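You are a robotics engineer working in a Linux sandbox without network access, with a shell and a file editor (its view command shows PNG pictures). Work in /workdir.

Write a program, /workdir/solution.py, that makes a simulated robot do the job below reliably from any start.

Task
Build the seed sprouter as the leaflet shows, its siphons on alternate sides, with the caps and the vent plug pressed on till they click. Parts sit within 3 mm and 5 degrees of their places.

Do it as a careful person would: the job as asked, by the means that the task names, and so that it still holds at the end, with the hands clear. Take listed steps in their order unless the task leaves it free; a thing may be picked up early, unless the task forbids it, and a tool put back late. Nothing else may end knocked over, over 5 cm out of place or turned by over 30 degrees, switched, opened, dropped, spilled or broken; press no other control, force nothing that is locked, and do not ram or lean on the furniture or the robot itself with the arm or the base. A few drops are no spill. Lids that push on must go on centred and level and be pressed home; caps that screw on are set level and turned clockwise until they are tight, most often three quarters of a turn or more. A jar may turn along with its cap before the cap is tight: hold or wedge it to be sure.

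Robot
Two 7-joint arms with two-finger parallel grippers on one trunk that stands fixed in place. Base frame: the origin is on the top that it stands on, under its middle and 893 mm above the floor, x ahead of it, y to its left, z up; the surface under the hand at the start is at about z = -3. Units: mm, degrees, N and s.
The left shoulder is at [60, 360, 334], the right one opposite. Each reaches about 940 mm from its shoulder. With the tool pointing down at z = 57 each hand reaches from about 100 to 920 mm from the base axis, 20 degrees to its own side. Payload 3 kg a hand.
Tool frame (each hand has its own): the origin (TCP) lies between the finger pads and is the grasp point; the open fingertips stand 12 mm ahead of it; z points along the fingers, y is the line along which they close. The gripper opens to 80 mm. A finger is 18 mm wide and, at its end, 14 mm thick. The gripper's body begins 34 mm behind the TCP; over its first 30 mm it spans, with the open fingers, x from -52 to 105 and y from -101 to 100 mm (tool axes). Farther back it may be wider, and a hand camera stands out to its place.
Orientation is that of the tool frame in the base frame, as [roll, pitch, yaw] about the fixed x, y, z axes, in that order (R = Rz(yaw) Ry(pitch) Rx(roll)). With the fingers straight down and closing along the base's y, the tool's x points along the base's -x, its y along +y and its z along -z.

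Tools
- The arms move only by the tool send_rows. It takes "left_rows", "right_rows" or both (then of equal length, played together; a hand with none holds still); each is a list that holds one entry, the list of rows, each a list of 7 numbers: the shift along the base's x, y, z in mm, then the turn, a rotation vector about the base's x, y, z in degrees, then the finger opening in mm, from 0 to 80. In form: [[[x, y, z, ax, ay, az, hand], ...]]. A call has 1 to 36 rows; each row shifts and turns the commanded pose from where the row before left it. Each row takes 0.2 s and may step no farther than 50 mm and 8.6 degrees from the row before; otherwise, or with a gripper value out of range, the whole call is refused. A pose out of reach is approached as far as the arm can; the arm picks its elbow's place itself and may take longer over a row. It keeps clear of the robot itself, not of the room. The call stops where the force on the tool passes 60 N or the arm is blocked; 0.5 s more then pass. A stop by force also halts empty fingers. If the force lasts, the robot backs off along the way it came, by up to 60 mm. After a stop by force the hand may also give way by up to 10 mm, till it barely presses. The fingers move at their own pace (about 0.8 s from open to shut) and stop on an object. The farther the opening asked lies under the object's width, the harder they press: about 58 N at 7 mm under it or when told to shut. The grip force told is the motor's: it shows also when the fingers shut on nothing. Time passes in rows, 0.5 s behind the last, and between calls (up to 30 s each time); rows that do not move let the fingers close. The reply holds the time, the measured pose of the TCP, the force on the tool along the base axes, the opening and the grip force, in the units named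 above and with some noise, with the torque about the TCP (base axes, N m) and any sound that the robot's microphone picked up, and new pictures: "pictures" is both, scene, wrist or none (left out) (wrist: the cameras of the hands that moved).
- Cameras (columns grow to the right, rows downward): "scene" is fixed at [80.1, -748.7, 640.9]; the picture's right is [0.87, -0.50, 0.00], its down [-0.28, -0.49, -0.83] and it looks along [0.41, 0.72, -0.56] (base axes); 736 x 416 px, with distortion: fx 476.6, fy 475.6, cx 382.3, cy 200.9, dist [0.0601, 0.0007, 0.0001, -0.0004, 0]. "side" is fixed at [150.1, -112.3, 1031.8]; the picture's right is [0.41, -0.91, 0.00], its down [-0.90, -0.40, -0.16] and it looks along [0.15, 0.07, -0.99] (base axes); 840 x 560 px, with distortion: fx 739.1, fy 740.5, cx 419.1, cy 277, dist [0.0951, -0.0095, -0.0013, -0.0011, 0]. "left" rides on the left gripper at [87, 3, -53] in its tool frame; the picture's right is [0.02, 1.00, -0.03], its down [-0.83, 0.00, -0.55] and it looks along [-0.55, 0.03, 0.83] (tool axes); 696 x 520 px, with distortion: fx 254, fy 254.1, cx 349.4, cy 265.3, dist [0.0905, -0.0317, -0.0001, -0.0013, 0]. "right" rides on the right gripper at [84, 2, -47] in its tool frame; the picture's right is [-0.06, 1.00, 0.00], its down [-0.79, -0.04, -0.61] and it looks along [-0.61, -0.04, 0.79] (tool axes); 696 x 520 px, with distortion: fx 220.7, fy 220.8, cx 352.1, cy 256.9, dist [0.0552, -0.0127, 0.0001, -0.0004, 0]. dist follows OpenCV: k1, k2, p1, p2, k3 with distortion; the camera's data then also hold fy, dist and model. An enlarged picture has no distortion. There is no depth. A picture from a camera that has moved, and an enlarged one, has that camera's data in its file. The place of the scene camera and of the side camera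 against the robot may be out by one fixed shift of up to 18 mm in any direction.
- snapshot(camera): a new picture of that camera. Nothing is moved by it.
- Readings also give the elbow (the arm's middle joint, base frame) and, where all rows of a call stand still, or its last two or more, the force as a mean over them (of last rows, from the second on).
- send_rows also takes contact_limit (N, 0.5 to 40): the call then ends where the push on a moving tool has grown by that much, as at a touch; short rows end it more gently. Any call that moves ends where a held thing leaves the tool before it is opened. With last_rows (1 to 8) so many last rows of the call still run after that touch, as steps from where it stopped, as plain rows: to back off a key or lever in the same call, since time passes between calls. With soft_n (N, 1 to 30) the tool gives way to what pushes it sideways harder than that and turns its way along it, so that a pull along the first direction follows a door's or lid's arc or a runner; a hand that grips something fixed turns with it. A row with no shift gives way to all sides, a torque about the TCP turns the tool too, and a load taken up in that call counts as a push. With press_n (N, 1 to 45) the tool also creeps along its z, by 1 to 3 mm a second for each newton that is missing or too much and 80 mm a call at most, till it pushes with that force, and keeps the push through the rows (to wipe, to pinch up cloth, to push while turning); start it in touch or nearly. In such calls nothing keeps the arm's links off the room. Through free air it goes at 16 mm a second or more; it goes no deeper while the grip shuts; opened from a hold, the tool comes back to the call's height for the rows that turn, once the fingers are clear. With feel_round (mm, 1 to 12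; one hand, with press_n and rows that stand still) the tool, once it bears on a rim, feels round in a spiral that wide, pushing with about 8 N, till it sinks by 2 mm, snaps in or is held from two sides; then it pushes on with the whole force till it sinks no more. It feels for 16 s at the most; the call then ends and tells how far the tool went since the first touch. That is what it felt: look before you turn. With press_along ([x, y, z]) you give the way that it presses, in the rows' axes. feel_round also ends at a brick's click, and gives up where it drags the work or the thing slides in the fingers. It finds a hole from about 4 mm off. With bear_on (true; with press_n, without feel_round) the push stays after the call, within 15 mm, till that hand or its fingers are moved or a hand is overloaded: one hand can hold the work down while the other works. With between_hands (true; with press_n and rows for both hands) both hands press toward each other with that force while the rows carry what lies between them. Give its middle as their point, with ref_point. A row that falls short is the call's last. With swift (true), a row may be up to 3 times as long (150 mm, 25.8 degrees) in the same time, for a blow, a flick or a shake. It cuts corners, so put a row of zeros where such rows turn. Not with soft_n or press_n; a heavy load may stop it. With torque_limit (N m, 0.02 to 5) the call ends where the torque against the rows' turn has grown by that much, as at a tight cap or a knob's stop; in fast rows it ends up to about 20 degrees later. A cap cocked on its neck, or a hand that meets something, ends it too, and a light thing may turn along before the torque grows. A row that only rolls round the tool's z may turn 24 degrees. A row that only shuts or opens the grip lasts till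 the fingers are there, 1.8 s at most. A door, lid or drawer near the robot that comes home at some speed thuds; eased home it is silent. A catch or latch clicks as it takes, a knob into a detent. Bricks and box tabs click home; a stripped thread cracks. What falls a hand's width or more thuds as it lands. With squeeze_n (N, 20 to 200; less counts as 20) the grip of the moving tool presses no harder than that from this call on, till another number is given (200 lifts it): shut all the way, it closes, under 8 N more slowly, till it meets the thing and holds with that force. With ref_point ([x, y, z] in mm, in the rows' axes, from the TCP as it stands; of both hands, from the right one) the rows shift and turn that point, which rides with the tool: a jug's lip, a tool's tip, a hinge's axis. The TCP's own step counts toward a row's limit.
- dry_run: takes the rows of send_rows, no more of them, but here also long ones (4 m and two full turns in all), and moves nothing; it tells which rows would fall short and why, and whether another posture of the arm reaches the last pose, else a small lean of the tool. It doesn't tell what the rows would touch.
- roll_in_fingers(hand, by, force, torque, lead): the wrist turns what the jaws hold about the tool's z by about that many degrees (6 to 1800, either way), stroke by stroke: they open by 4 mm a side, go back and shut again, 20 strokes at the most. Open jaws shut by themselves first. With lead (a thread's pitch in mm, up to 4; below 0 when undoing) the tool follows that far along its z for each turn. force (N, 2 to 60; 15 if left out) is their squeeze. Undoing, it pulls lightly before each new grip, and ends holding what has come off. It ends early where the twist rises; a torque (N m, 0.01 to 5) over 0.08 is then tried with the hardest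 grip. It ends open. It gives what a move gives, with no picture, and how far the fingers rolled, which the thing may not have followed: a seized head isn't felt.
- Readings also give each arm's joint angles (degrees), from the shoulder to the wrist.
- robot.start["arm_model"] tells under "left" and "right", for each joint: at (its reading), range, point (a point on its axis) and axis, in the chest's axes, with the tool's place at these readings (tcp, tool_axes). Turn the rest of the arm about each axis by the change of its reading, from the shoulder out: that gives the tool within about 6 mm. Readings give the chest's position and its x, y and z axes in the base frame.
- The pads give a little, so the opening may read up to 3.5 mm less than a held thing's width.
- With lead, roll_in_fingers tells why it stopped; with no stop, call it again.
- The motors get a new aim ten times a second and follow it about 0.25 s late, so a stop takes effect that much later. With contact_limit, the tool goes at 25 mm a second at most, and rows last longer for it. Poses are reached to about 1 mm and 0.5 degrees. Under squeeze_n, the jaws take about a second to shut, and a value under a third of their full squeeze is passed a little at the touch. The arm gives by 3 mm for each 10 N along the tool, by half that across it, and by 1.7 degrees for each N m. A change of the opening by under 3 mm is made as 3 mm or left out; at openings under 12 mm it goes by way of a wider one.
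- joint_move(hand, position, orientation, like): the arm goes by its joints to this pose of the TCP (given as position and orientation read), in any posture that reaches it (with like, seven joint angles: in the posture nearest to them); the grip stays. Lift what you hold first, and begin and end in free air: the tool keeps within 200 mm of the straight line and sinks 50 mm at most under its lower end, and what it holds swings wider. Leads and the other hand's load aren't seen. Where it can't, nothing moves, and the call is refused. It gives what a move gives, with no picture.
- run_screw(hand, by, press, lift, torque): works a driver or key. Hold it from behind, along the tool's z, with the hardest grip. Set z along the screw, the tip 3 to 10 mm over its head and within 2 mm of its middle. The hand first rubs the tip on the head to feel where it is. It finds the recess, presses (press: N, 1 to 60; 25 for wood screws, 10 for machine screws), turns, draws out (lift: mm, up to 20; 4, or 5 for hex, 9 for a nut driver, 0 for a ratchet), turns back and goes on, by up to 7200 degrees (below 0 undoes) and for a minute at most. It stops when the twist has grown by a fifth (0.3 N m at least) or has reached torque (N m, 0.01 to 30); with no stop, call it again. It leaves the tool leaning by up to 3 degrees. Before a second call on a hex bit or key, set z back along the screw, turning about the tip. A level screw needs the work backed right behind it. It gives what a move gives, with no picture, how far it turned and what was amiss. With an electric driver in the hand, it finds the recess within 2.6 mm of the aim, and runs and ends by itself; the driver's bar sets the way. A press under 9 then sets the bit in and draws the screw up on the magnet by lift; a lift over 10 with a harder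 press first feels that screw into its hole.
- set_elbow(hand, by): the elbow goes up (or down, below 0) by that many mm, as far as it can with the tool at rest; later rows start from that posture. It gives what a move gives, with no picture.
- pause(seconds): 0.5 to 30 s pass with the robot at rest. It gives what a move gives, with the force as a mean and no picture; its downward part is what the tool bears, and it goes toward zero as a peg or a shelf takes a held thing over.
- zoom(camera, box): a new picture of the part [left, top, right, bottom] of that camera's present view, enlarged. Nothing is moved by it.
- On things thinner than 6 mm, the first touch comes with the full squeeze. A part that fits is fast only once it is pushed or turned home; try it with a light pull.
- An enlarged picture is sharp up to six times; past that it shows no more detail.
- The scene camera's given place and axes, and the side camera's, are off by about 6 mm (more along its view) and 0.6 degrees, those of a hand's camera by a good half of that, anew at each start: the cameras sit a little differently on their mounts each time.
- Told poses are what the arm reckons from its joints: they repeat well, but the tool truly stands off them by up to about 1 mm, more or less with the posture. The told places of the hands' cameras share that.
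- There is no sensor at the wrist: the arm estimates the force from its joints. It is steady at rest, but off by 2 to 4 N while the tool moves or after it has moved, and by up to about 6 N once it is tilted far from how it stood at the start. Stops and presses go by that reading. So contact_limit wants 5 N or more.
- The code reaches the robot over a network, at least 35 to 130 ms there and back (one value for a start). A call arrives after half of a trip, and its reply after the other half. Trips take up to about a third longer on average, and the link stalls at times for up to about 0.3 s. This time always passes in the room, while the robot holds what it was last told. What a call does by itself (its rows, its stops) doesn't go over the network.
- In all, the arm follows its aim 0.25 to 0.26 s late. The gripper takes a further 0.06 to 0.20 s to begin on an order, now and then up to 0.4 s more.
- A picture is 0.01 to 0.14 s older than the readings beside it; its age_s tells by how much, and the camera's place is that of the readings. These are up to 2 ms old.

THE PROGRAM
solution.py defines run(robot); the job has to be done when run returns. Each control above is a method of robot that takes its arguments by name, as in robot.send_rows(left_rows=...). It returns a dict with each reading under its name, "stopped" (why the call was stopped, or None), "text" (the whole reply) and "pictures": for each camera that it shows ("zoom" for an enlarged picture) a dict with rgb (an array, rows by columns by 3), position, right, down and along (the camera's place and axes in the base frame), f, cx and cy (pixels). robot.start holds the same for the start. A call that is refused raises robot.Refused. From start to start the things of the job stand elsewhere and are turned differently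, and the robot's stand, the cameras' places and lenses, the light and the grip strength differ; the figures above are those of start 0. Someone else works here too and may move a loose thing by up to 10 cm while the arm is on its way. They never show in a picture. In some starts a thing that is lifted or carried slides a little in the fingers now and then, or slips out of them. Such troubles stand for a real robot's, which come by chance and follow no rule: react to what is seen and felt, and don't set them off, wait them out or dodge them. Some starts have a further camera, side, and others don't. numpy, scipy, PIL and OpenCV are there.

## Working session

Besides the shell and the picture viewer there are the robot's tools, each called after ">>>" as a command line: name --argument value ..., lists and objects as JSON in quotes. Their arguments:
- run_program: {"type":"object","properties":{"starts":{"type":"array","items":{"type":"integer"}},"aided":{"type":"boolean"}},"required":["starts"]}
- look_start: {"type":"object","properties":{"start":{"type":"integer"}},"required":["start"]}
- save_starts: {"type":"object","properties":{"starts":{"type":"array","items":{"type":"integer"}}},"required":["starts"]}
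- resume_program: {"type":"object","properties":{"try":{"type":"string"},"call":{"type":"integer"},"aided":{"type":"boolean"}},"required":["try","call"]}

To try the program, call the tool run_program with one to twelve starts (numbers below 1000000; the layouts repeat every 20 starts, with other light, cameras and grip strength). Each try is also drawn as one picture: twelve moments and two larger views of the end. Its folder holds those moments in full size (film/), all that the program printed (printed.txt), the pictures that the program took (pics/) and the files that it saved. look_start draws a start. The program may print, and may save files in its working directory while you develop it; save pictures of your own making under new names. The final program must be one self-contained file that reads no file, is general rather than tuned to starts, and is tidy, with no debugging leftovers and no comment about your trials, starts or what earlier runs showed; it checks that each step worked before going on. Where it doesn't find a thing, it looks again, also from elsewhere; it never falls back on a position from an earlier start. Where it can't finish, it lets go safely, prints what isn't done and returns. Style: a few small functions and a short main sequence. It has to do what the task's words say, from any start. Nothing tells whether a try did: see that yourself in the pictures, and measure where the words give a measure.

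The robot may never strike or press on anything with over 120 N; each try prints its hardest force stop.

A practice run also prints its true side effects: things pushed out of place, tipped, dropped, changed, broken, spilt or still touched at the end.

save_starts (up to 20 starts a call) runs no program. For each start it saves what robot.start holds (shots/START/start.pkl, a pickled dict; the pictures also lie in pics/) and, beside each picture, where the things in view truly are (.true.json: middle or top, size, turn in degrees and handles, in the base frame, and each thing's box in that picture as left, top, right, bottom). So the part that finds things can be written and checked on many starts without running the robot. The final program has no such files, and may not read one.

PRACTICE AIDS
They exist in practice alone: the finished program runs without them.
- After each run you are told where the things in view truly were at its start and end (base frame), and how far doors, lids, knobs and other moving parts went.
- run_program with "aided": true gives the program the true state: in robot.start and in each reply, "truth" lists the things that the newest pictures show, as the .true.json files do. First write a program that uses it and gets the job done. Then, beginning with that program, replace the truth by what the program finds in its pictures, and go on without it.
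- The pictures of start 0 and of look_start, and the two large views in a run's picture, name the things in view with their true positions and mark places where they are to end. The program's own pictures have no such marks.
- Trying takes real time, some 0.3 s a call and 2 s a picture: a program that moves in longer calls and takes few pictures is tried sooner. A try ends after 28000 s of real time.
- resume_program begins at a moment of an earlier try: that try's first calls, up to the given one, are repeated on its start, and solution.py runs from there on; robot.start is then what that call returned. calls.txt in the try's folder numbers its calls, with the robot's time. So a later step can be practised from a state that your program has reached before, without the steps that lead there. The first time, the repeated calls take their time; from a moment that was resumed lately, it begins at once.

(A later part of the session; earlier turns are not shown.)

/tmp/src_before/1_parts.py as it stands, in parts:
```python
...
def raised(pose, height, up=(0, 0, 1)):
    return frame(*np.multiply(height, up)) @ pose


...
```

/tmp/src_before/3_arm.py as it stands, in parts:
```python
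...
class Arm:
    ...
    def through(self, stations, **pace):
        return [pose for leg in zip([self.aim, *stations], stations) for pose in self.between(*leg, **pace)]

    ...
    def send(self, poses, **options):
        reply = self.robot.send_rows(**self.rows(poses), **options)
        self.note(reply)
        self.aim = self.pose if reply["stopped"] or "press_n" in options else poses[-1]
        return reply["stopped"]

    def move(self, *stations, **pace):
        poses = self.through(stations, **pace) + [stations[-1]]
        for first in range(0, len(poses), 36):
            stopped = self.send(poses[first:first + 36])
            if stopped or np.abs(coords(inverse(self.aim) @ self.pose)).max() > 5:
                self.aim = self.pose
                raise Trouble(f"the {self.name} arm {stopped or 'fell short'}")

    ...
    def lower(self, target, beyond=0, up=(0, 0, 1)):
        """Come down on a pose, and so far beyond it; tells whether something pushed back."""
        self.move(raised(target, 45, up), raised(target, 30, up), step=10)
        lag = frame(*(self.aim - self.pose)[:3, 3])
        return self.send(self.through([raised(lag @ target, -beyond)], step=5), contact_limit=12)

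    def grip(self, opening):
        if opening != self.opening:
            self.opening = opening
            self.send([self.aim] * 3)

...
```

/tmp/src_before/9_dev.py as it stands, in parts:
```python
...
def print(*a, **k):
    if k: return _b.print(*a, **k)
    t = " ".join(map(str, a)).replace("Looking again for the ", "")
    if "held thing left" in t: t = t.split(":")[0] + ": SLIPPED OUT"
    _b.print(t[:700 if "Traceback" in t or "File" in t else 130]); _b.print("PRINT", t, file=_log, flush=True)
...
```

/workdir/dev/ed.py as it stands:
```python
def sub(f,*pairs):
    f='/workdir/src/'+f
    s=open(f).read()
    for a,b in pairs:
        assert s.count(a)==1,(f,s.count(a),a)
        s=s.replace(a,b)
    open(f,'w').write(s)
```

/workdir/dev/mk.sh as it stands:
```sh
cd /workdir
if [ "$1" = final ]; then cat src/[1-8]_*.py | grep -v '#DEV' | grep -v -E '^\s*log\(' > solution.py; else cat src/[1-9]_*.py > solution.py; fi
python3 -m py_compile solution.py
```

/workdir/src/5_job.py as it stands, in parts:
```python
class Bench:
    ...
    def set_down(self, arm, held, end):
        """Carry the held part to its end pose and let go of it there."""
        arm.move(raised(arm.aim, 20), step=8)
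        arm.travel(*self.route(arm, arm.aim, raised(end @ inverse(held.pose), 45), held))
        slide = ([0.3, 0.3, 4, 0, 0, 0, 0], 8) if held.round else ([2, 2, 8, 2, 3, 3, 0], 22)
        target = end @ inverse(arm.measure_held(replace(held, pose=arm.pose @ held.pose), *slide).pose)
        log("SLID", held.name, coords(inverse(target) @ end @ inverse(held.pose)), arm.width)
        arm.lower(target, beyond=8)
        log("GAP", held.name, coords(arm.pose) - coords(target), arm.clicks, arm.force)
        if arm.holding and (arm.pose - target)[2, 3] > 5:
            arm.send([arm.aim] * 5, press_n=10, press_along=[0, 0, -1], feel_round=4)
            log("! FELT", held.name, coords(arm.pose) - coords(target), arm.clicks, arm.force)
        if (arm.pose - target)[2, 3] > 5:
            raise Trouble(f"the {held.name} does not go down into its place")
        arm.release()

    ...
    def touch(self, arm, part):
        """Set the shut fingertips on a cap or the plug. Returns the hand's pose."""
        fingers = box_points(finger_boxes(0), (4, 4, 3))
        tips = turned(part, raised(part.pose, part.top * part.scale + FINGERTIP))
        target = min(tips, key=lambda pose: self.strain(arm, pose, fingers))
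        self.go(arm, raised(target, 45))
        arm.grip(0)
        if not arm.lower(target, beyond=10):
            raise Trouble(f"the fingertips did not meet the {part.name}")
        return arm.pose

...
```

```bash
cd /workdir && cat src/1_parts.py src/2_vision.py src/3_arm.py > solution.py && cat >> solution.py <<'E'


def run(robot):
    np.set_printoptions(suppress=True, precision=1)
    arm = Arm(robot, "right", -1)
    arm.opening, arm.clicks = 0, 0
    def show(t):
        r = robot.snapshot(camera="right")
        print(t, arm.pose[:3, 3], arm.force, arm.width, arm.clicks, [(t["name"][-4:], t["foot_top_z"], t["tilt"]) for t in r["truth"] if isinstance(t, dict) and t["name"][-3:] in ("cap", "ier") and t["centre"][2] > 40])
    show("start")
    if arm.width < 2:
        arm.move(raised(arm.aim, 5)); arm.grip(28); arm.move(raised(arm.aim, -20), step=5); arm.grip(0)
    for _ in range(3):
        arm.move(raised(arm.aim, 3)); show("lift")
E
```

```text
(no output)
```

>>> resume_program --try "031_start2017" --call 133 --aided true

```text
start 2017: the program ran to its end; ended at 226 s after 12 calls; force stops 0; side effects: sp bell0 is still touched; picture: runs/033_start2017/film.png
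truly, at the start (base frame, mm): sprouting tier middle [367.0, -275.0, 19.0], turned -27.0 degrees; sprouting tier middle [370.0, 53.0, 19.0], turned 65.0 degrees; sprouting tier middle [364.0, 201.0, 19.0], turned -104.0 degrees; sprouter lid middle [377.0, -419.0, 14.0], turned -89.0 degrees; siphon cap middle [256.0, 73.0, 10.0], turned -167.0 degrees; siphon cap middle [261.0, 30.0, 10.0], turned 154.0 degrees; siphon cap middle [265.0, -245.0, 10.0], turned 50.0 degrees; vent plug middle [253.0, -411.0, 14.0], turned -90.0 degrees; sprouter leaflet middle [578.0, -63.0, 118.0], turned -90.0 degrees; drip dish middle [356.0, -106.0, 26.0], turned -90.0 degrees; sprouter kit board middle [326.0, -107.0, 2.0], turned -90.0 degrees
truly, at the end (base frame, mm): sprouting tier middle [356.0, -106.0, 70.0], turned -90.0 degrees; sprouting tier middle [370.0, 53.0, 19.0], turned 65.0 degrees; sprouting tier middle [364.0, 201.0, 19.0], turned -104.0 degrees; sprouter lid middle [377.0, -419.0, 14.0], turned -89.0 degrees; siphon cap middle [357.0, -132.0, 72.0], turned 93.0 degrees; siphon cap middle [261.0, 30.0, 10.0], turned 154.0 degrees; siphon cap middle [265.0, -245.0, 10.0], turned 50.0 degrees; vent plug middle [253.0, -411.0, 14.0], turned -90.0 degrees; drip dish middle [356.0, -106.0, 26.0], turned -90.0 degrees; sprouter kit board middle [326.0, -107.0, 2.0], turned -90.0 degrees; sprouter leaflet middle [578.0, -63.0, 118.0], turned -90.0 degrees; misting bottle trigger middle [283.0, 452.0, 177.0], turned to -0.0 degrees (shut 0.0, open 20.0); misting bottle middle [253.0, 457.0, 107.0], turned 170.0 degrees
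truly, parts that move: misting bottle trigger turns from 0 (shut) to 20 (open) degrees: -0 at the start, -0 to -0 on the way, -0 at the end
start [ 357.4 -133.2   85. ] [ 0.1  0.  -0.6] 0.0 0 [('tier', [44.0, 80.0], 0), (' cap', [55.0, 73.0], 0)]
lift [ 356.7 -133.3   72.7] [ 0.4  0.  -2.7] 16.2 0 [('tier', [46.0, 83.0], 0), (' cap', [57.0, 75.0], 0)]
lift [ 357.  -133.3   75.8] [ 0.5 -0.7 -2.2] 16.2 0 [('tier', [49.0, 86.0], 0), (' cap', [61.0, 79.0], 0)]
lift [ 357.  -133.3   78.3] [ 0.2 -0.7 -2.6] 16.2 0 [('tier', [52.0, 89.0], 0), (' cap', [63.0, 81.0], 0)]
```

>>> resume_program --try "031_start2017" --call 123 --aided true

```text
start 2017: the program ran to its end; ended at 201 s after 8 calls; force stops 0; side effects: sp bell0 is still touched; picture: runs/034_start2017/film.png
truly, at the start (base frame, mm): sprouting tier middle [367.0, -275.0, 19.0], turned -27.0 degrees; sprouting tier middle [370.0, 53.0, 19.0], turned 65.0 degrees; sprouting tier middle [364.0, 201.0, 19.0], turned -104.0 degrees; sprouter lid middle [377.0, -419.0, 14.0], turned -89.0 degrees; siphon cap middle [256.0, 73.0, 10.0], turned -167.0 degrees; siphon cap middle [261.0, 30.0, 10.0], turned 154.0 degrees; siphon cap middle [265.0, -245.0, 10.0], turned 50.0 degrees; vent plug middle [253.0, -411.0, 14.0], turned -90.0 degrees; sprouter leaflet middle [578.0, -63.0, 118.0], turned -90.0 degrees; drip dish middle [356.0, -106.0, 26.0], turned -90.0 degrees; sprouter kit board middle [326.0, -107.0, 2.0], turned -90.0 degrees
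truly, at the end (base frame, mm): sprouting tier middle [357.0, -106.0, 62.0], turned -90.0 degrees; sprouting tier middle [370.0, 53.0, 19.0], turned 65.0 degrees; sprouting tier middle [364.0, 201.0, 19.0], turned -104.0 degrees; sprouter lid middle [377.0, -419.0, 14.0], turned -89.0 degrees; siphon cap middle [357.0, -132.0, 72.0], turned 93.0 degrees; siphon cap middle [261.0, 30.0, 10.0], turned 154.0 degrees; siphon cap middle [265.0, -245.0, 10.0], turned 50.0 degrees; vent plug middle [253.0, -411.0, 14.0], turned -90.0 degrees; drip dish middle [356.0, -106.0, 26.0], turned -90.0 degrees; sprouter kit board middle [326.0, -107.0, 2.0], turned -90.0 degrees; sprouter leaflet middle [578.0, -63.0, 118.0], turned -90.0 degrees; misting bottle middle [253.0, 457.0, 107.0], turned 170.0 degrees
start [ 357.  -133.3   69.9] [ 0.3 -0.5 -0.7] 15.8 0 [('tier', [44.0, 80.0], 0), (' cap', [55.0, 73.0], 0)]
lift [ 357.1 -133.4   72.2] [ 0.5 -0.8 -0.1] 15.8 0 [('tier', [44.0, 80.0], 0), (' cap', [57.0, 75.0], 0)]
lift [ 357.1 -133.3   75.3] [-0.1 -1.1 -1.2] 15.8 0 [('tier', [44.0, 80.0], 0), (' cap', [60.0, 78.0], 0)]
lift [ 357.1 -133.2   78.3] [ 0.5  0.5 -0.7] 15.8 0 [('tier', [44.0, 80.0], 0), (' cap', [63.0, 81.0], 0)]
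```

```bash
cd /workdir && python3 - <<'E'
import sys; sys.path.insert(0,'dev')
from ed import sub
sub('3_arm.py',
('''        """Come down on a pose, and so far beyond it; tells whether something pushed back."""
''','''        """Come down on a pose, slowly at the end, and so far beyond it; tells whether something pushed back."""
'''),
('''        return self.send(self.through([raised(lag @ target, -beyond)], step=5), contact_limit=12)
''','''        heights = [*range(25, 5, -5), *np.arange(6, -beyond - 1, -1.5)]
        return self.send([raised(lag @ target, height, up) for height in heights], contact_limit=11)
'''))
sub('5_job.py',('arm.lower(target, beyond=8)','arm.lower(target, beyond=9)'),('arm.lower(target, beyond=10)','arm.lower(target, beyond=12)'))
E
sh dev/mk.sh; grep -n "^SABOTAGE" solution.py; grep -n "heights" solution.py
```

```text
1044:SABOTAGE = {}
491:        heights = [*range(25, 5, -5), *np.arange(6, -beyond - 1, -1.5)]
492:        return self.send([raised(lag @ target, height, up) for height in heights], contact_limit=11)
```

>>> run_program --starts '[30104,30105,30106,30107,30108,30109,30110,30111,30112,30113,30114,30115]'

```text
start 30104: the program ran to its end; ended at 657 s after 372 calls; force stops 0; side effects: none; picture: runs/035_start30104/film.png
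truly, at the start (base frame, mm): sprouting tier middle [404.0, 180.0, 23.0], turned 90.0 degrees; sprouting tier middle [360.0, -135.0, 23.0], turned -80.0 degrees; sprouting tier middle [431.0, 321.0, 23.0], turned -90.0 degrees; sprouter lid middle [325.0, -285.0, 18.0], turned -102.0 degrees; siphon cap middle [286.0, 225.0, 13.0], turned -23.0 degrees; siphon cap middle [287.0, 168.0, 13.0], turned -132.0 degrees; siphon cap middle [243.0, -119.0, 13.0], turned -86.0 degrees; vent plug middle [207.0, -254.0, 17.0], turned -99.0 degrees; misting bottle trigger middle [371.0, 591.0, 181.0], turned to -0.0 degrees (shut 0.0, open 20.0); sprouter leaflet middle [579.0, 13.0, 127.0], turned -99.0 degrees; misting bottle middle [342.0, 601.0, 111.0], turned 161.0 degrees; drip dish middle [356.0, 29.0, 29.0], turned -99.0 degrees; sprouter kit board middle [327.0, 33.0, 6.0], turned -99.0 degrees
truly, at the end (base frame, mm): sprouting tier middle [356.0, 29.0, 65.0], turned -100.0 degrees; sprouting tier middle [356.0, 28.0, 95.0], turned 80.0 degrees; sprouting tier middle [356.0, 28.0, 125.0], turned -100.0 degrees; sprouter lid middle [356.0, 29.0, 149.0], turned -100.0 degrees; siphon cap middle [352.0, 3.0, 66.0], turned -4.0 degrees; siphon cap middle [361.0, 54.0, 96.0], turned -134.0 degrees; siphon cap middle [352.0, 3.0, 125.0], turned -108.0 degrees; vent plug middle [356.0, 29.0, 165.0], turned -50.0 degrees; misting bottle trigger middle [371.0, 591.0, 181.0], turned to -0.0 degrees (shut 0.0, open 20.0); misting bottle middle [342.0, 601.0, 111.0], turned 161.0 degrees
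truly, parts that move: misting bottle trigger turns from 0 (shut) to 20 (open) degrees: -0 at the start, -0 to -0 on the way, -0 at the end
lid: the lid is no longer where it was
The sprouter is built.

start 30105: the program ran to its end; ended at 678 s after 397 calls; force stops 0; side effects: none; picture: runs/035_start30105/film.png
truly, at the start (base frame, mm): sprouting tier middle [373.0, -369.0, 22.0], turned 141.0 degrees; sprouting tier middle [364.0, 97.0, 22.0], turned 121.0 degrees; sprouting tier middle [394.0, -200.0, 22.0], turned 88.0 degrees; sprouter lid middle [363.0, 247.0, 17.0], turned 179.0 degrees; siphon cap middle [257.0, 141.0, 12.0], turned -70.0 degrees; siphon cap middle [264.0, 61.0, 12.0], turned -55.0 degrees; siphon cap middle [262.0, -248.0, 12.0], turned -44.0 degrees; vent plug middle [272.0, -374.0, 16.0], turned -87.0 degrees; sprouter leaflet middle [596.0, -64.0, 123.0], turned -86.0 degrees; drip dish middle [362.0, -68.0, 28.0], turned -87.0 degrees; sprouter kit board middle [332.0, -69.0, 5.0], turned -87.0 degrees
truly, at the end (base frame, mm): sprouting tier middle [362.0, -68.0, 64.0], turned -87.0 degrees; sprouting tier middle [362.0, -67.0, 94.0], turned 93.0 degrees; sprouting tier middle [362.0, -67.0, 123.0], turned -87.0 degrees; sprouter lid middle [362.0, -68.0, 148.0], turned -177.0 degrees; siphon cap middle [363.0, -94.0, 65.0], turned -138.0 degrees; siphon cap middle [361.0, -42.0, 94.0], turned -48.0 degrees; siphon cap middle [364.0, -93.0, 124.0], turned -3.0 degrees; vent plug middle [362.0, -68.0, 164.0], turned -37.0 degrees; misting bottle trigger middle [265.0, 487.0, 180.0], turned to -0.0 degrees (shut 0.0, open 20.0); misting bottle middle [236.0, 491.0, 110.0], turned 173.0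 degrees
truly, parts that move: misting bottle trigger turns from 0 (shut) to 20 (open) degrees: -0 at the start, -0 to -0 on the way, -0 at the end
The sprouter is built.

start 30106: the program ran to its end; ended at 678 s after 393 calls; force stops 0; side effects: none; picture: runs/035_start30106/film.png
truly, at the start (base frame, mm): sprouting tier middle [338.0, -268.0, 18.0], turned 89.0 degrees; sprouting tier middle [376.0, 186.0, 18.0], turned -16.0 degrees; sprouting tier middle [358.0, 27.0, 18.0], turned 78.0 degrees; sprouter lid middle [320.0, -415.0, 13.0], turned -141.0 degrees; siphon cap middle [237.0, 101.0, 9.0], turned 0.0 degrees; siphon cap middle [233.0, 19.0, 9.0], turned 23.0 degrees; siphon cap middle [207.0, -283.0, 9.0], turned -96.0 degrees; vent plug middle [176.0, -390.0, 11.0], turned 115.0 degrees; sprouter leaflet middle [552.0, -138.0, 123.0], turned -96.0 degrees; drip dish middle [324.0, -116.0, 24.0], turned -95.0 degrees; sprouter kit board middle [295.0, -114.0, 1.0], turned -95.0 degrees
truly, at the end (base frame, mm): sprouting tier middle [325.0, -117.0, 60.0], turned -95.0 degrees; sprouting tier middle [325.0, -117.0, 89.0], turned 85.0 degrees; sprouting tier middle [324.0, -116.0, 118.0], turned -95.0 degrees; sprouter lid middle [324.0, -117.0, 143.0], turned -5.0 degrees; siphon cap middle [322.0, -142.0, 60.0], turned 80.0 degrees; siphon cap middle [327.0, -92.0, 90.0], turned -57.0 degrees; siphon cap middle [322.0, -142.0, 119.0], turned -55.0 degrees; vent plug middle [324.0, -117.0, 158.0], turned 118.0 degrees; misting bottle trigger middle [301.0, 446.0, 176.0], turned to -0.0 degrees (shut 0.0, open 20.0); misting bottle middle [272.0, 454.0, 106.0], turned 165.0 degrees
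truly, parts that move: misting bottle trigger turns from 0 (shut) to 20 (open) degrees: -0 at the start, -0 to -0 on the way, -0 at the end
orange tier: the orange tier is no longer where it was
The sprouter is built.

start 30107: the program ran to its end; ended at 689 s after 400 calls; force stops 0; side effects: none; picture: runs/035_start30107/film.png
truly, at the start (base frame, mm): sprouting tier middle [384.0, -205.0, 23.0], turned 100.0 degrees; sprouting tier middle [321.0, 238.0, 23.0], turned 83.0 degrees; sprouting tier middle [341.0, 105.0, 23.0], turned 94.0 degrees; sprouter lid middle [393.0, -353.0, 18.0], turned -120.0 degrees; siphon cap middle [200.0, 126.0, 14.0], turned -76.0 degrees; siphon cap middle [222.0, 68.0, 14.0], turned 47.0 degrees; siphon cap middle [280.0, -225.0, 14.0], turned 10.0 degrees; vent plug middle [294.0, -366.0, 18.0], turned -80.0 degrees; sprouter leaflet middle [554.0, 38.0, 126.0], turned -80.0 degrees; drip dish middle [341.0, -54.0, 29.0], turned -80.0 degrees; sprouter kit board middle [313.0, -59.0, 6.0], turned -80.0 degrees
truly, at the end (base frame, mm): sprouting tier middle [342.0, -54.0, 65.0], turned -80.0 degrees; sprouting tier middle [342.0, -54.0, 94.0], turned 100.0 degrees; sprouting tier middle [342.0, -53.0, 124.0], turned -80.0 degrees; sprouter lid middle [341.0, -54.0, 148.0], turned -80.0 degrees; siphon cap middle [347.0, -79.0, 66.0], turned -157.0 degrees; siphon cap middle [337.0, -29.0, 95.0], turned -34.0 degrees; siphon cap middle [346.0, -78.0, 124.0], turned 70.0 degrees; vent plug middle [341.0, -54.0, 163.0], turned -50.0 degrees
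The sprouter is built.

start 30108: the program ran to its end; ended at 662 s after 378 calls; force stops 0; side effects: none; picture: runs/035_start30108/film.png
truly, at the start (base frame, mm): sprouting tier middle [353.0, 198.0, 19.0], turned 0.0 degrees; sprouting tier middle [333.0, -257.0, 19.0], turned 86.0 degrees; sprouting tier middle [338.0, 48.0, 19.0], turned 87.0 degrees; sprouter lid middle [309.0, -395.0, 14.0], turned -108.0 degrees; siphon cap middle [225.0, 104.0, 10.0], turned -69.0 degrees; siphon cap middle [232.0, 39.0, 10.0], turned -21.0 degrees; siphon cap middle [189.0, -262.0, 10.0], turned -164.0 degrees; vent plug middle [183.0, -381.0, 12.0], turned -162.0 degrees; sprouter leaflet middle [549.0, -191.0, 122.0], turned -92.0 degrees; drip dish middle [316.0, -107.0, 26.0], turned -93.0 degrees; sprouter kit board middle [286.0, -106.0, 3.0], turned -93.0 degrees; misting bottle trigger middle [271.0, 453.0, 178.0], turned to -0.0 degrees (shut 0.0, open 20.0)
truly, at the end (base frame, mm): sprouting tier middle [316.0, -107.0, 61.0], turned -92.0 degrees; sprouting tier middle [316.0, -107.0, 91.0], turned 88.0 degrees; sprouting tier middle [316.0, -107.0, 120.0], turned -92.0 degrees; sprouter lid middle [316.0, -108.0, 144.0], turned -2.0 degrees; siphon cap middle [315.0, -132.0, 62.0], turned 8.0 degrees; siphon cap middle [317.0, -81.0, 91.0], turned -81.0 degrees; siphon cap middle [315.0, -132.0, 120.0], turned -84.0 degrees; vent plug middle [316.0, -108.0, 160.0], turned -62.0 degrees; misting bottle trigger middle [271.0, 453.0, 178.0], turned to -0.0 degrees (shut 0.0, open 20.0); misting bottle middle [242.0, 460.0, 108.0], turned 167.0 degrees; sprouter leaflet middle [549.0, -191.0, 122.0], turned -92.0 degrees
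truly, parts that move: misting bottle trigger turns from 0 (shut) to 20 (open) degrees: -0 at the start, -0 to -0 on the way, -0 at the end
The sprouter is built.

start 30109: the program ran to its end; ended at 610 s after 348 calls; force stops 0; side effects: none; picture: runs/035_start30109/film.png
truly, at the start (base frame, mm): sprouting tier middle [416.0, 33.0, 20.0], turned 75.0 degrees; sprouting tier middle [357.0, -276.0, 20.0], turned -3.0 degrees; sprouting tier middle [439.0, 182.0, 20.0], turned 63.0 degrees; sprouter lid middle [297.0, -421.0, 15.0], turned 71.0 degrees; siphon cap middle [299.0, 97.0, 10.0], turned 87.0 degrees; siphon cap middle [289.0, 30.0, 10.0], turned -69.0 degrees; siphon cap middle [213.0, -245.0, 10.0], turned 7.0 degrees; vent plug middle [191.0, -369.0, 13.0], turned -99.0 degrees; sprouter leaflet middle [564.0, -220.0, 120.0], turned -100.0 degrees; misting bottle middle [362.0, 458.0, 108.0], turned 160.0 degrees; drip dish middle [359.0, -114.0, 26.0], turned -100.0 degrees; sprouter kit board middle [329.0, -109.0, 3.0], turned -100.0 degrees
truly, at the end (base frame, mm): sprouting tier middle [359.0, -115.0, 63.0], turned -101.0 degrees; sprouting tier middle [359.0, -115.0, 92.0], turned 79.0 degrees; sprouting tier middle [359.0, -114.0, 122.0], turned -101.0 degrees; sprouter lid middle [359.0, -114.0, 147.0], turned 169.0 degrees; siphon cap middle [354.0, -140.0, 63.0], turned 86.0 degrees; siphon cap middle [364.0, -89.0, 93.0], turned -74.0 degrees; siphon cap middle [354.0, -139.0, 123.0], turned 65.0 degrees; vent plug middle [359.0, -114.0, 163.0], turned 1.0 degrees; misting bottle middle [362.0, 458.0, 108.0], turned 160.0 degrees; sprouter leaflet middle [564.0, -220.0, 120.0], turned -100.0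 degrees
truly, parts that move: misting bottle trigger turns from 0 (shut) to 20 (open) degrees: -0 at the start, -0 to -0 on the way, -0 at the end
The sprouter is built.

start 30110: the program ran to its end; ended at 662 s after 385 calls; force stops 0; side effects: none; picture: runs/035_start30110/film.png
truly, at the start (base frame, mm): sprouting tier middle [358.0, 66.0, 17.0], turned 95.0 degrees; sprouting tier middle [359.0, 233.0, 17.0], turned 101.0 degrees; sprouting tier middle [374.0, -381.0, 17.0], turned 127.0 degrees; sprouter lid middle [377.0, -212.0, 12.0], turned 100.0 degrees; siphon cap middle [230.0, 137.0, 8.0], turned 36.0 degrees; siphon cap middle [251.0, 54.0, 8.0], turned 134.0 degrees; siphon cap middle [254.0, -235.0, 8.0], turned -55.0 degrees; vent plug middle [256.0, -372.0, 12.0], turned -88.0 degrees; sprouter leaflet middle [593.0, -43.0, 114.0], turned -85.0 degrees; drip dish middle [347.0, -66.0, 24.0], turned -88.0 degrees; sprouter kit board middle [318.0, -67.0, 0.0], turned -88.0 degrees
truly, at the end (base frame, mm): sprouting tier middle [348.0, -66.0, 60.0], turned -88.0 degrees; sprouting tier middle [348.0, -66.0, 89.0], turned 92.0 degrees; sprouting tier middle [348.0, -65.0, 119.0], turned -88.0 degrees; sprouter lid middle [347.0, -65.0, 144.0], turned 92.0 degrees; siphon cap middle [350.0, -92.0, 60.0], turned 58.0 degrees; siphon cap middle [347.0, -40.0, 90.0], turned 110.0 degrees; siphon cap middle [349.0, -91.0, 120.0], turned -15.0 degrees; vent plug middle [347.0, -65.0, 160.0], turned -8.0 degrees; misting bottle trigger middle [253.0, 489.0, 175.0], turned to -0.0 degrees (shut 0.0, open 20.0); misting bottle middle [223.0, 493.0, 105.0], turned 172.0 degrees
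truly, parts that move: misting bottle trigger turns from 0 (shut) to 20 (open) degrees: -0 at the start, -0 to -0 on the way, -0 at the end
The sprouter is built.

start 30111: the program ran to its end; ended at 704 s after 403 calls; force stops 0; side effects: none; picture: runs/035_start30111/film.png
truly, at the start (base frame, mm): sprouting tier middle [334.0, 101.0, 19.0], turned 95.0 degrees; sprouting tier middle [375.0, -197.0, 19.0], turned 83.0 degrees; sprouting tier middle [319.0, 252.0, 19.0], turned 84.0 degrees; sprouter lid middle [371.0, -364.0, 14.0], turned 90.0 degrees; siphon cap middle [208.0, 144.0, 10.0], turned 8.0 degrees; siphon cap middle [211.0, 71.0, 10.0], turned -151.0 degrees; siphon cap middle [221.0, -229.0, 10.0], turned 110.0 degrees; vent plug middle [267.0, -369.0, 14.0], turned -83.0 degrees; sprouter leaflet middle [565.0, -61.0, 117.0], turned -87.0 degrees; misting bottle trigger middle [197.0, 485.0, 177.0], turned to -0.0 degrees (shut 0.0, open 20.0); misting bottle middle [167.0, 487.0, 108.0], turned 177.0 degrees; drip dish middle [334.0, -61.0, 26.0], turned -83.0 degrees
truly, at the end (base frame, mm): sprouting tier middle [334.0, -60.0, 61.0], turned -83.0 degrees; sprouting tier middle [334.0, -60.0, 91.0], turned 97.0 degrees; sprouting tier middle [334.0, -60.0, 120.0], turned -83.0 degrees; sprouter lid middle [334.0, -61.0, 144.0], turned 97.0 degrees; siphon cap middle [337.0, -85.0, 62.0], turned 15.0 degrees; siphon cap middle [331.0, -34.0, 91.0], turned 121.0 degrees; siphon cap middle [337.0, -85.0, 121.0], turned 161.0 degrees; vent plug middle [334.0, -61.0, 160.0], turned -33.0 degrees; misting bottle trigger middle [197.0, 485.0, 177.0], turned to -0.0 degrees (shut 0.0, open 20.0); misting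 bottle middle [167.0, 487.0, 108.0], turned 177.0 degrees
truly, parts that move: misting bottle trigger turns from 0 (shut) to 20 (open) degrees: -0 at the start, -0 to -0 on the way, -0 at the end
The sprouter is built.

start 30112: the program ran to its end; ended at 579 s after 347 calls; force stops 0; side effects: none; picture: runs/035_start30112/film.png
truly, at the start (base frame, mm): sprouting tier middle [374.0, 200.0, 19.0], turned 79.0 degrees; sprouting tier middle [303.0, -79.0, 19.0], turned 66.0 degrees; sprouting tier middle [391.0, 351.0, 19.0], turned -103.0 degrees; sprouter lid middle [248.0, -241.0, 14.0], turned -172.0 degrees; siphon cap middle [268.0, 274.0, 9.0], turned -90.0 degrees; siphon cap middle [250.0, 226.0, 9.0], turned -99.0 degrees; siphon cap middle [184.0, -79.0, 9.0], turned 96.0 degrees; vent plug middle [168.0, -182.0, 12.0], turned -29.0 degrees; misting bottle trigger middle [366.0, 628.0, 177.0], turned to -0.0 degrees (shut 0.0, open 20.0); misting bottle middle [338.0, 639.0, 107.0], turned 158.0 degrees; sprouter leaflet middle [527.0, -89.0, 124.0], turned -100.0 degrees; drip dish middle [317.0, 67.0, 25.0], turned -102.0 degrees; sprouter kit board middle [288.0, 74.0, 2.0], turned -102.0 degrees; seed cloth middle [202.0, 812.0, 1.0], its own corners [[86.0, 954.0, -10.0], [42.0, 751.0, -5.0], [324.0, 683.0, -7.0], [361.0, 858.0, -3.0]], 59% lying open
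truly, at the end (base frame, mm): sprouting tier middle [317.0, 67.0, 61.0], turned -102.0 degrees; sprouting tier middle [317.0, 67.0, 90.0], turned 78.0 degrees; sprouting tier middle [317.0, 67.0, 120.0], turned -102.0 degrees; sprouter lid middle [317.0, 68.0, 145.0], turned 168.0 degrees; siphon cap middle [312.0, 42.0, 62.0], turned -170.0 degrees; siphon cap middle [322.0, 92.0, 91.0], turned -81.0 degrees; siphon cap middle [312.0, 42.0, 121.0], turned 176.0 degrees; vent plug middle [317.0, 68.0, 160.0], turned -9.0 degrees; misting bottle trigger middle [366.0, 628.0, 177.0], turned to -0.0 degrees (shut 0.0, open 20.0); misting bottle middle [338.0, 639.0, 107.0], turned 158.0 degrees
truly, parts that move: misting bottle trigger turns from 0 (shut) to 20 (open) degrees: -0 at the start, -0 to -0 on the way, -0 at the end
The sprouter is built.

start 30113: the program ran to its end; ended at 609 s after 351 calls; force stops 0; side effects: none; picture: runs/035_start30113/film.png
truly, at the start (base frame, mm): sprouting tier middle [333.0, 255.0, 19.0], turned 103.0 degrees; sprouting tier middle [413.0, -338.0, 19.0], turned 62.0 degrees; sprouting tier middle [352.0, 113.0, 19.0], turned 110.0 degrees; sprouter lid middle [375.0, -199.0, 14.0], turned 97.0 degrees; siphon cap middle [210.0, 150.0, 9.0], turned -58.0 degrees; siphon cap middle [229.0, 76.0, 9.0], turned 119.0 degrees; siphon cap middle [251.0, -220.0, 9.0], turned 121.0 degrees; vent plug middle [257.0, -369.0, 12.0], turned -170.0 degrees; sprouter leaflet middle [551.0, 54.0, 119.0], turned -83.0 degrees; drip dish middle [341.0, -45.0, 25.0], turned -83.0 degrees; sprouter kit board middle [312.0, -49.0, 2.0], turned -83.0 degrees
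truly, at the end (base frame, mm): sprouting tier middle [342.0, -46.0, 61.0], turned -84.0 degrees; sprouting tier middle [342.0, -47.0, 90.0], turned 96.0 degrees; sprouting tier middle [342.0, -46.0, 120.0], turned -84.0 degrees; sprouter lid middle [341.0, -46.0, 144.0], turned 96.0 degrees; siphon cap middle [345.0, -71.0, 62.0], turned -179.0 degrees; siphon cap middle [339.0, -21.0, 91.0], turned 38.0 degrees; siphon cap middle [345.0, -71.0, 120.0], turned 174.0 degrees; vent plug middle [341.0, -46.0, 160.0], turned -90.0 degrees; misting bottle middle [173.0, 501.0, 107.0], turned 177.0 degrees
truly, parts that move: misting bottle trigger turns from 0 (shut) to 20 (open) degrees: -0 at the start, -0 to -0 on the way, -0 at the end
The sprouter is built.

start 30114: the program ran to its end; ended at 645 s after 387 calls; force stops 0; side effects: none; picture: runs/035_start30114/film.png
truly, at the start (base frame, mm): sprouting tier middle [467.0, 400.0, 20.0], turned 85.0 degrees; sprouting tier middle [366.0, -21.0, 20.0], turned 83.0 degrees; sprouting tier middle [418.0, 241.0, 20.0], turned -10.0 degrees; sprouter lid middle [328.0, -179.0, 15.0], turned 132.0 degrees; siphon cap middle [311.0, 322.0, 11.0], turned -107.0 degrees; siphon cap middle [300.0, 265.0, 11.0], turned -36.0 degrees; siphon cap middle [251.0, -14.0, 11.0], turned 137.0 degrees; vent plug middle [222.0, -135.0, 13.0], turned -89.0 degrees; misting bottle trigger middle [432.0, 676.0, 179.0], turned to -0.0 degrees (shut 0.0, open 20.0); sprouter leaflet middle [596.0, 54.0, 124.0], turned -107.0 degrees; misting bottle middle [404.0, 688.0, 109.0], turned 157.0 degrees; drip dish middle [370.0, 117.0, 27.0], turned -103.0 degrees; sprouter kit board middle [342.0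, 124.0, 4.0], turned -103.0 degrees
truly, at the end (base frame, mm): sprouting tier middle [371.0, 117.0, 62.0], turned -103.0 degrees; sprouting tier middle [371.0, 117.0, 92.0], turned 76.0 degrees; sprouting tier middle [372.0, 117.0, 121.0], turned -104.0 degrees; sprouter lid middle [371.0, 117.0, 145.0], turned 166.0 degrees; siphon cap middle [365.0, 92.0, 63.0], turned -127.0 degrees; siphon cap middle [377.0, 142.0, 92.0], turned -117.0 degrees; siphon cap middle [366.0, 92.0, 122.0], turned 137.0 degrees; vent plug middle [371.0, 117.0, 161.0], turned -59.0 degrees; misting bottle middle [404.0, 688.0, 109.0], turned 157.0 degrees
truly, parts that move: misting bottle trigger turns from 0 (shut) to 20 (open) degrees: -0 at the start, -0 to -0 on the way, -0 at the end
The sprouter is built.

start 30115: the program ran to its end; ended at 634 s after 376 calls; force stops 0; side effects: none; picture: runs/035_start30115/film.png
truly, at the start (base frame, mm): sprouting tier middle [358.0, 128.0, 24.0], turned -27.0 degrees; sprouting tier middle [418.0, -351.0, 24.0], turned 174.0 degrees; sprouting tier middle [325.0, 276.0, 24.0], turned 93.0 degrees; sprouter lid middle [420.0, -179.0, 19.0], turned -17.0 degrees; siphon cap middle [249.0, 144.0, 14.0], turned -35.0 degrees; siphon cap middle [245.0, 99.0, 14.0], turned -28.0 degrees; siphon cap middle [313.0, -193.0, 14.0], turned -5.0 degrees; vent plug middle [312.0, -349.0, 19.0], turned -81.0 degrees; sprouter leaflet middle [608.0, -39.0, 126.0], turned -85.0 degrees; misting bottle trigger middle [210.0, 508.0, 182.0], turned to -0.0 degrees (shut 0.0, open 20.0); drip dish middle [368.0, -32.0, 30.0], turned -81.0 degrees; sprouter kit board middle [338.0, -37.0, 7.0], turned -81.0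 degrees; misting bottle middle [180.0, 509.0, 112.0], turned 179.0 degrees
truly, at the end (base frame, mm): sprouting tier middle [368.0, -32.0, 67.0], turned -81.0 degrees; sprouting tier middle [368.0, -32.0, 97.0], turned 99.0 degrees; sprouting tier middle [368.0, -33.0, 127.0], turned -82.0 degrees; sprouter lid middle [367.0, -32.0, 152.0], turned -82.0 degrees; siphon cap middle [372.0, -58.0, 67.0], turned -35.0 degrees; siphon cap middle [365.0, -7.0, 97.0], turned -9.0 degrees; siphon cap middle [372.0, -58.0, 127.0], turned 26.0 degrees; vent plug middle [367.0, -32.0, 167.0], turned -62.0 degrees; misting bottle trigger middle [210.0, 508.0, 182.0], turned to -0.0 degrees (shut 0.0, open 20.0); misting bottle middle [180.0, 509.0, 112.0], turned 179.0 degrees
truly, parts that move: misting bottle trigger turns from 0 (shut) to 20 (open) degrees: -0 at the start, -0 to -0 on the way, -0 at the end
The sprouter is built.
```

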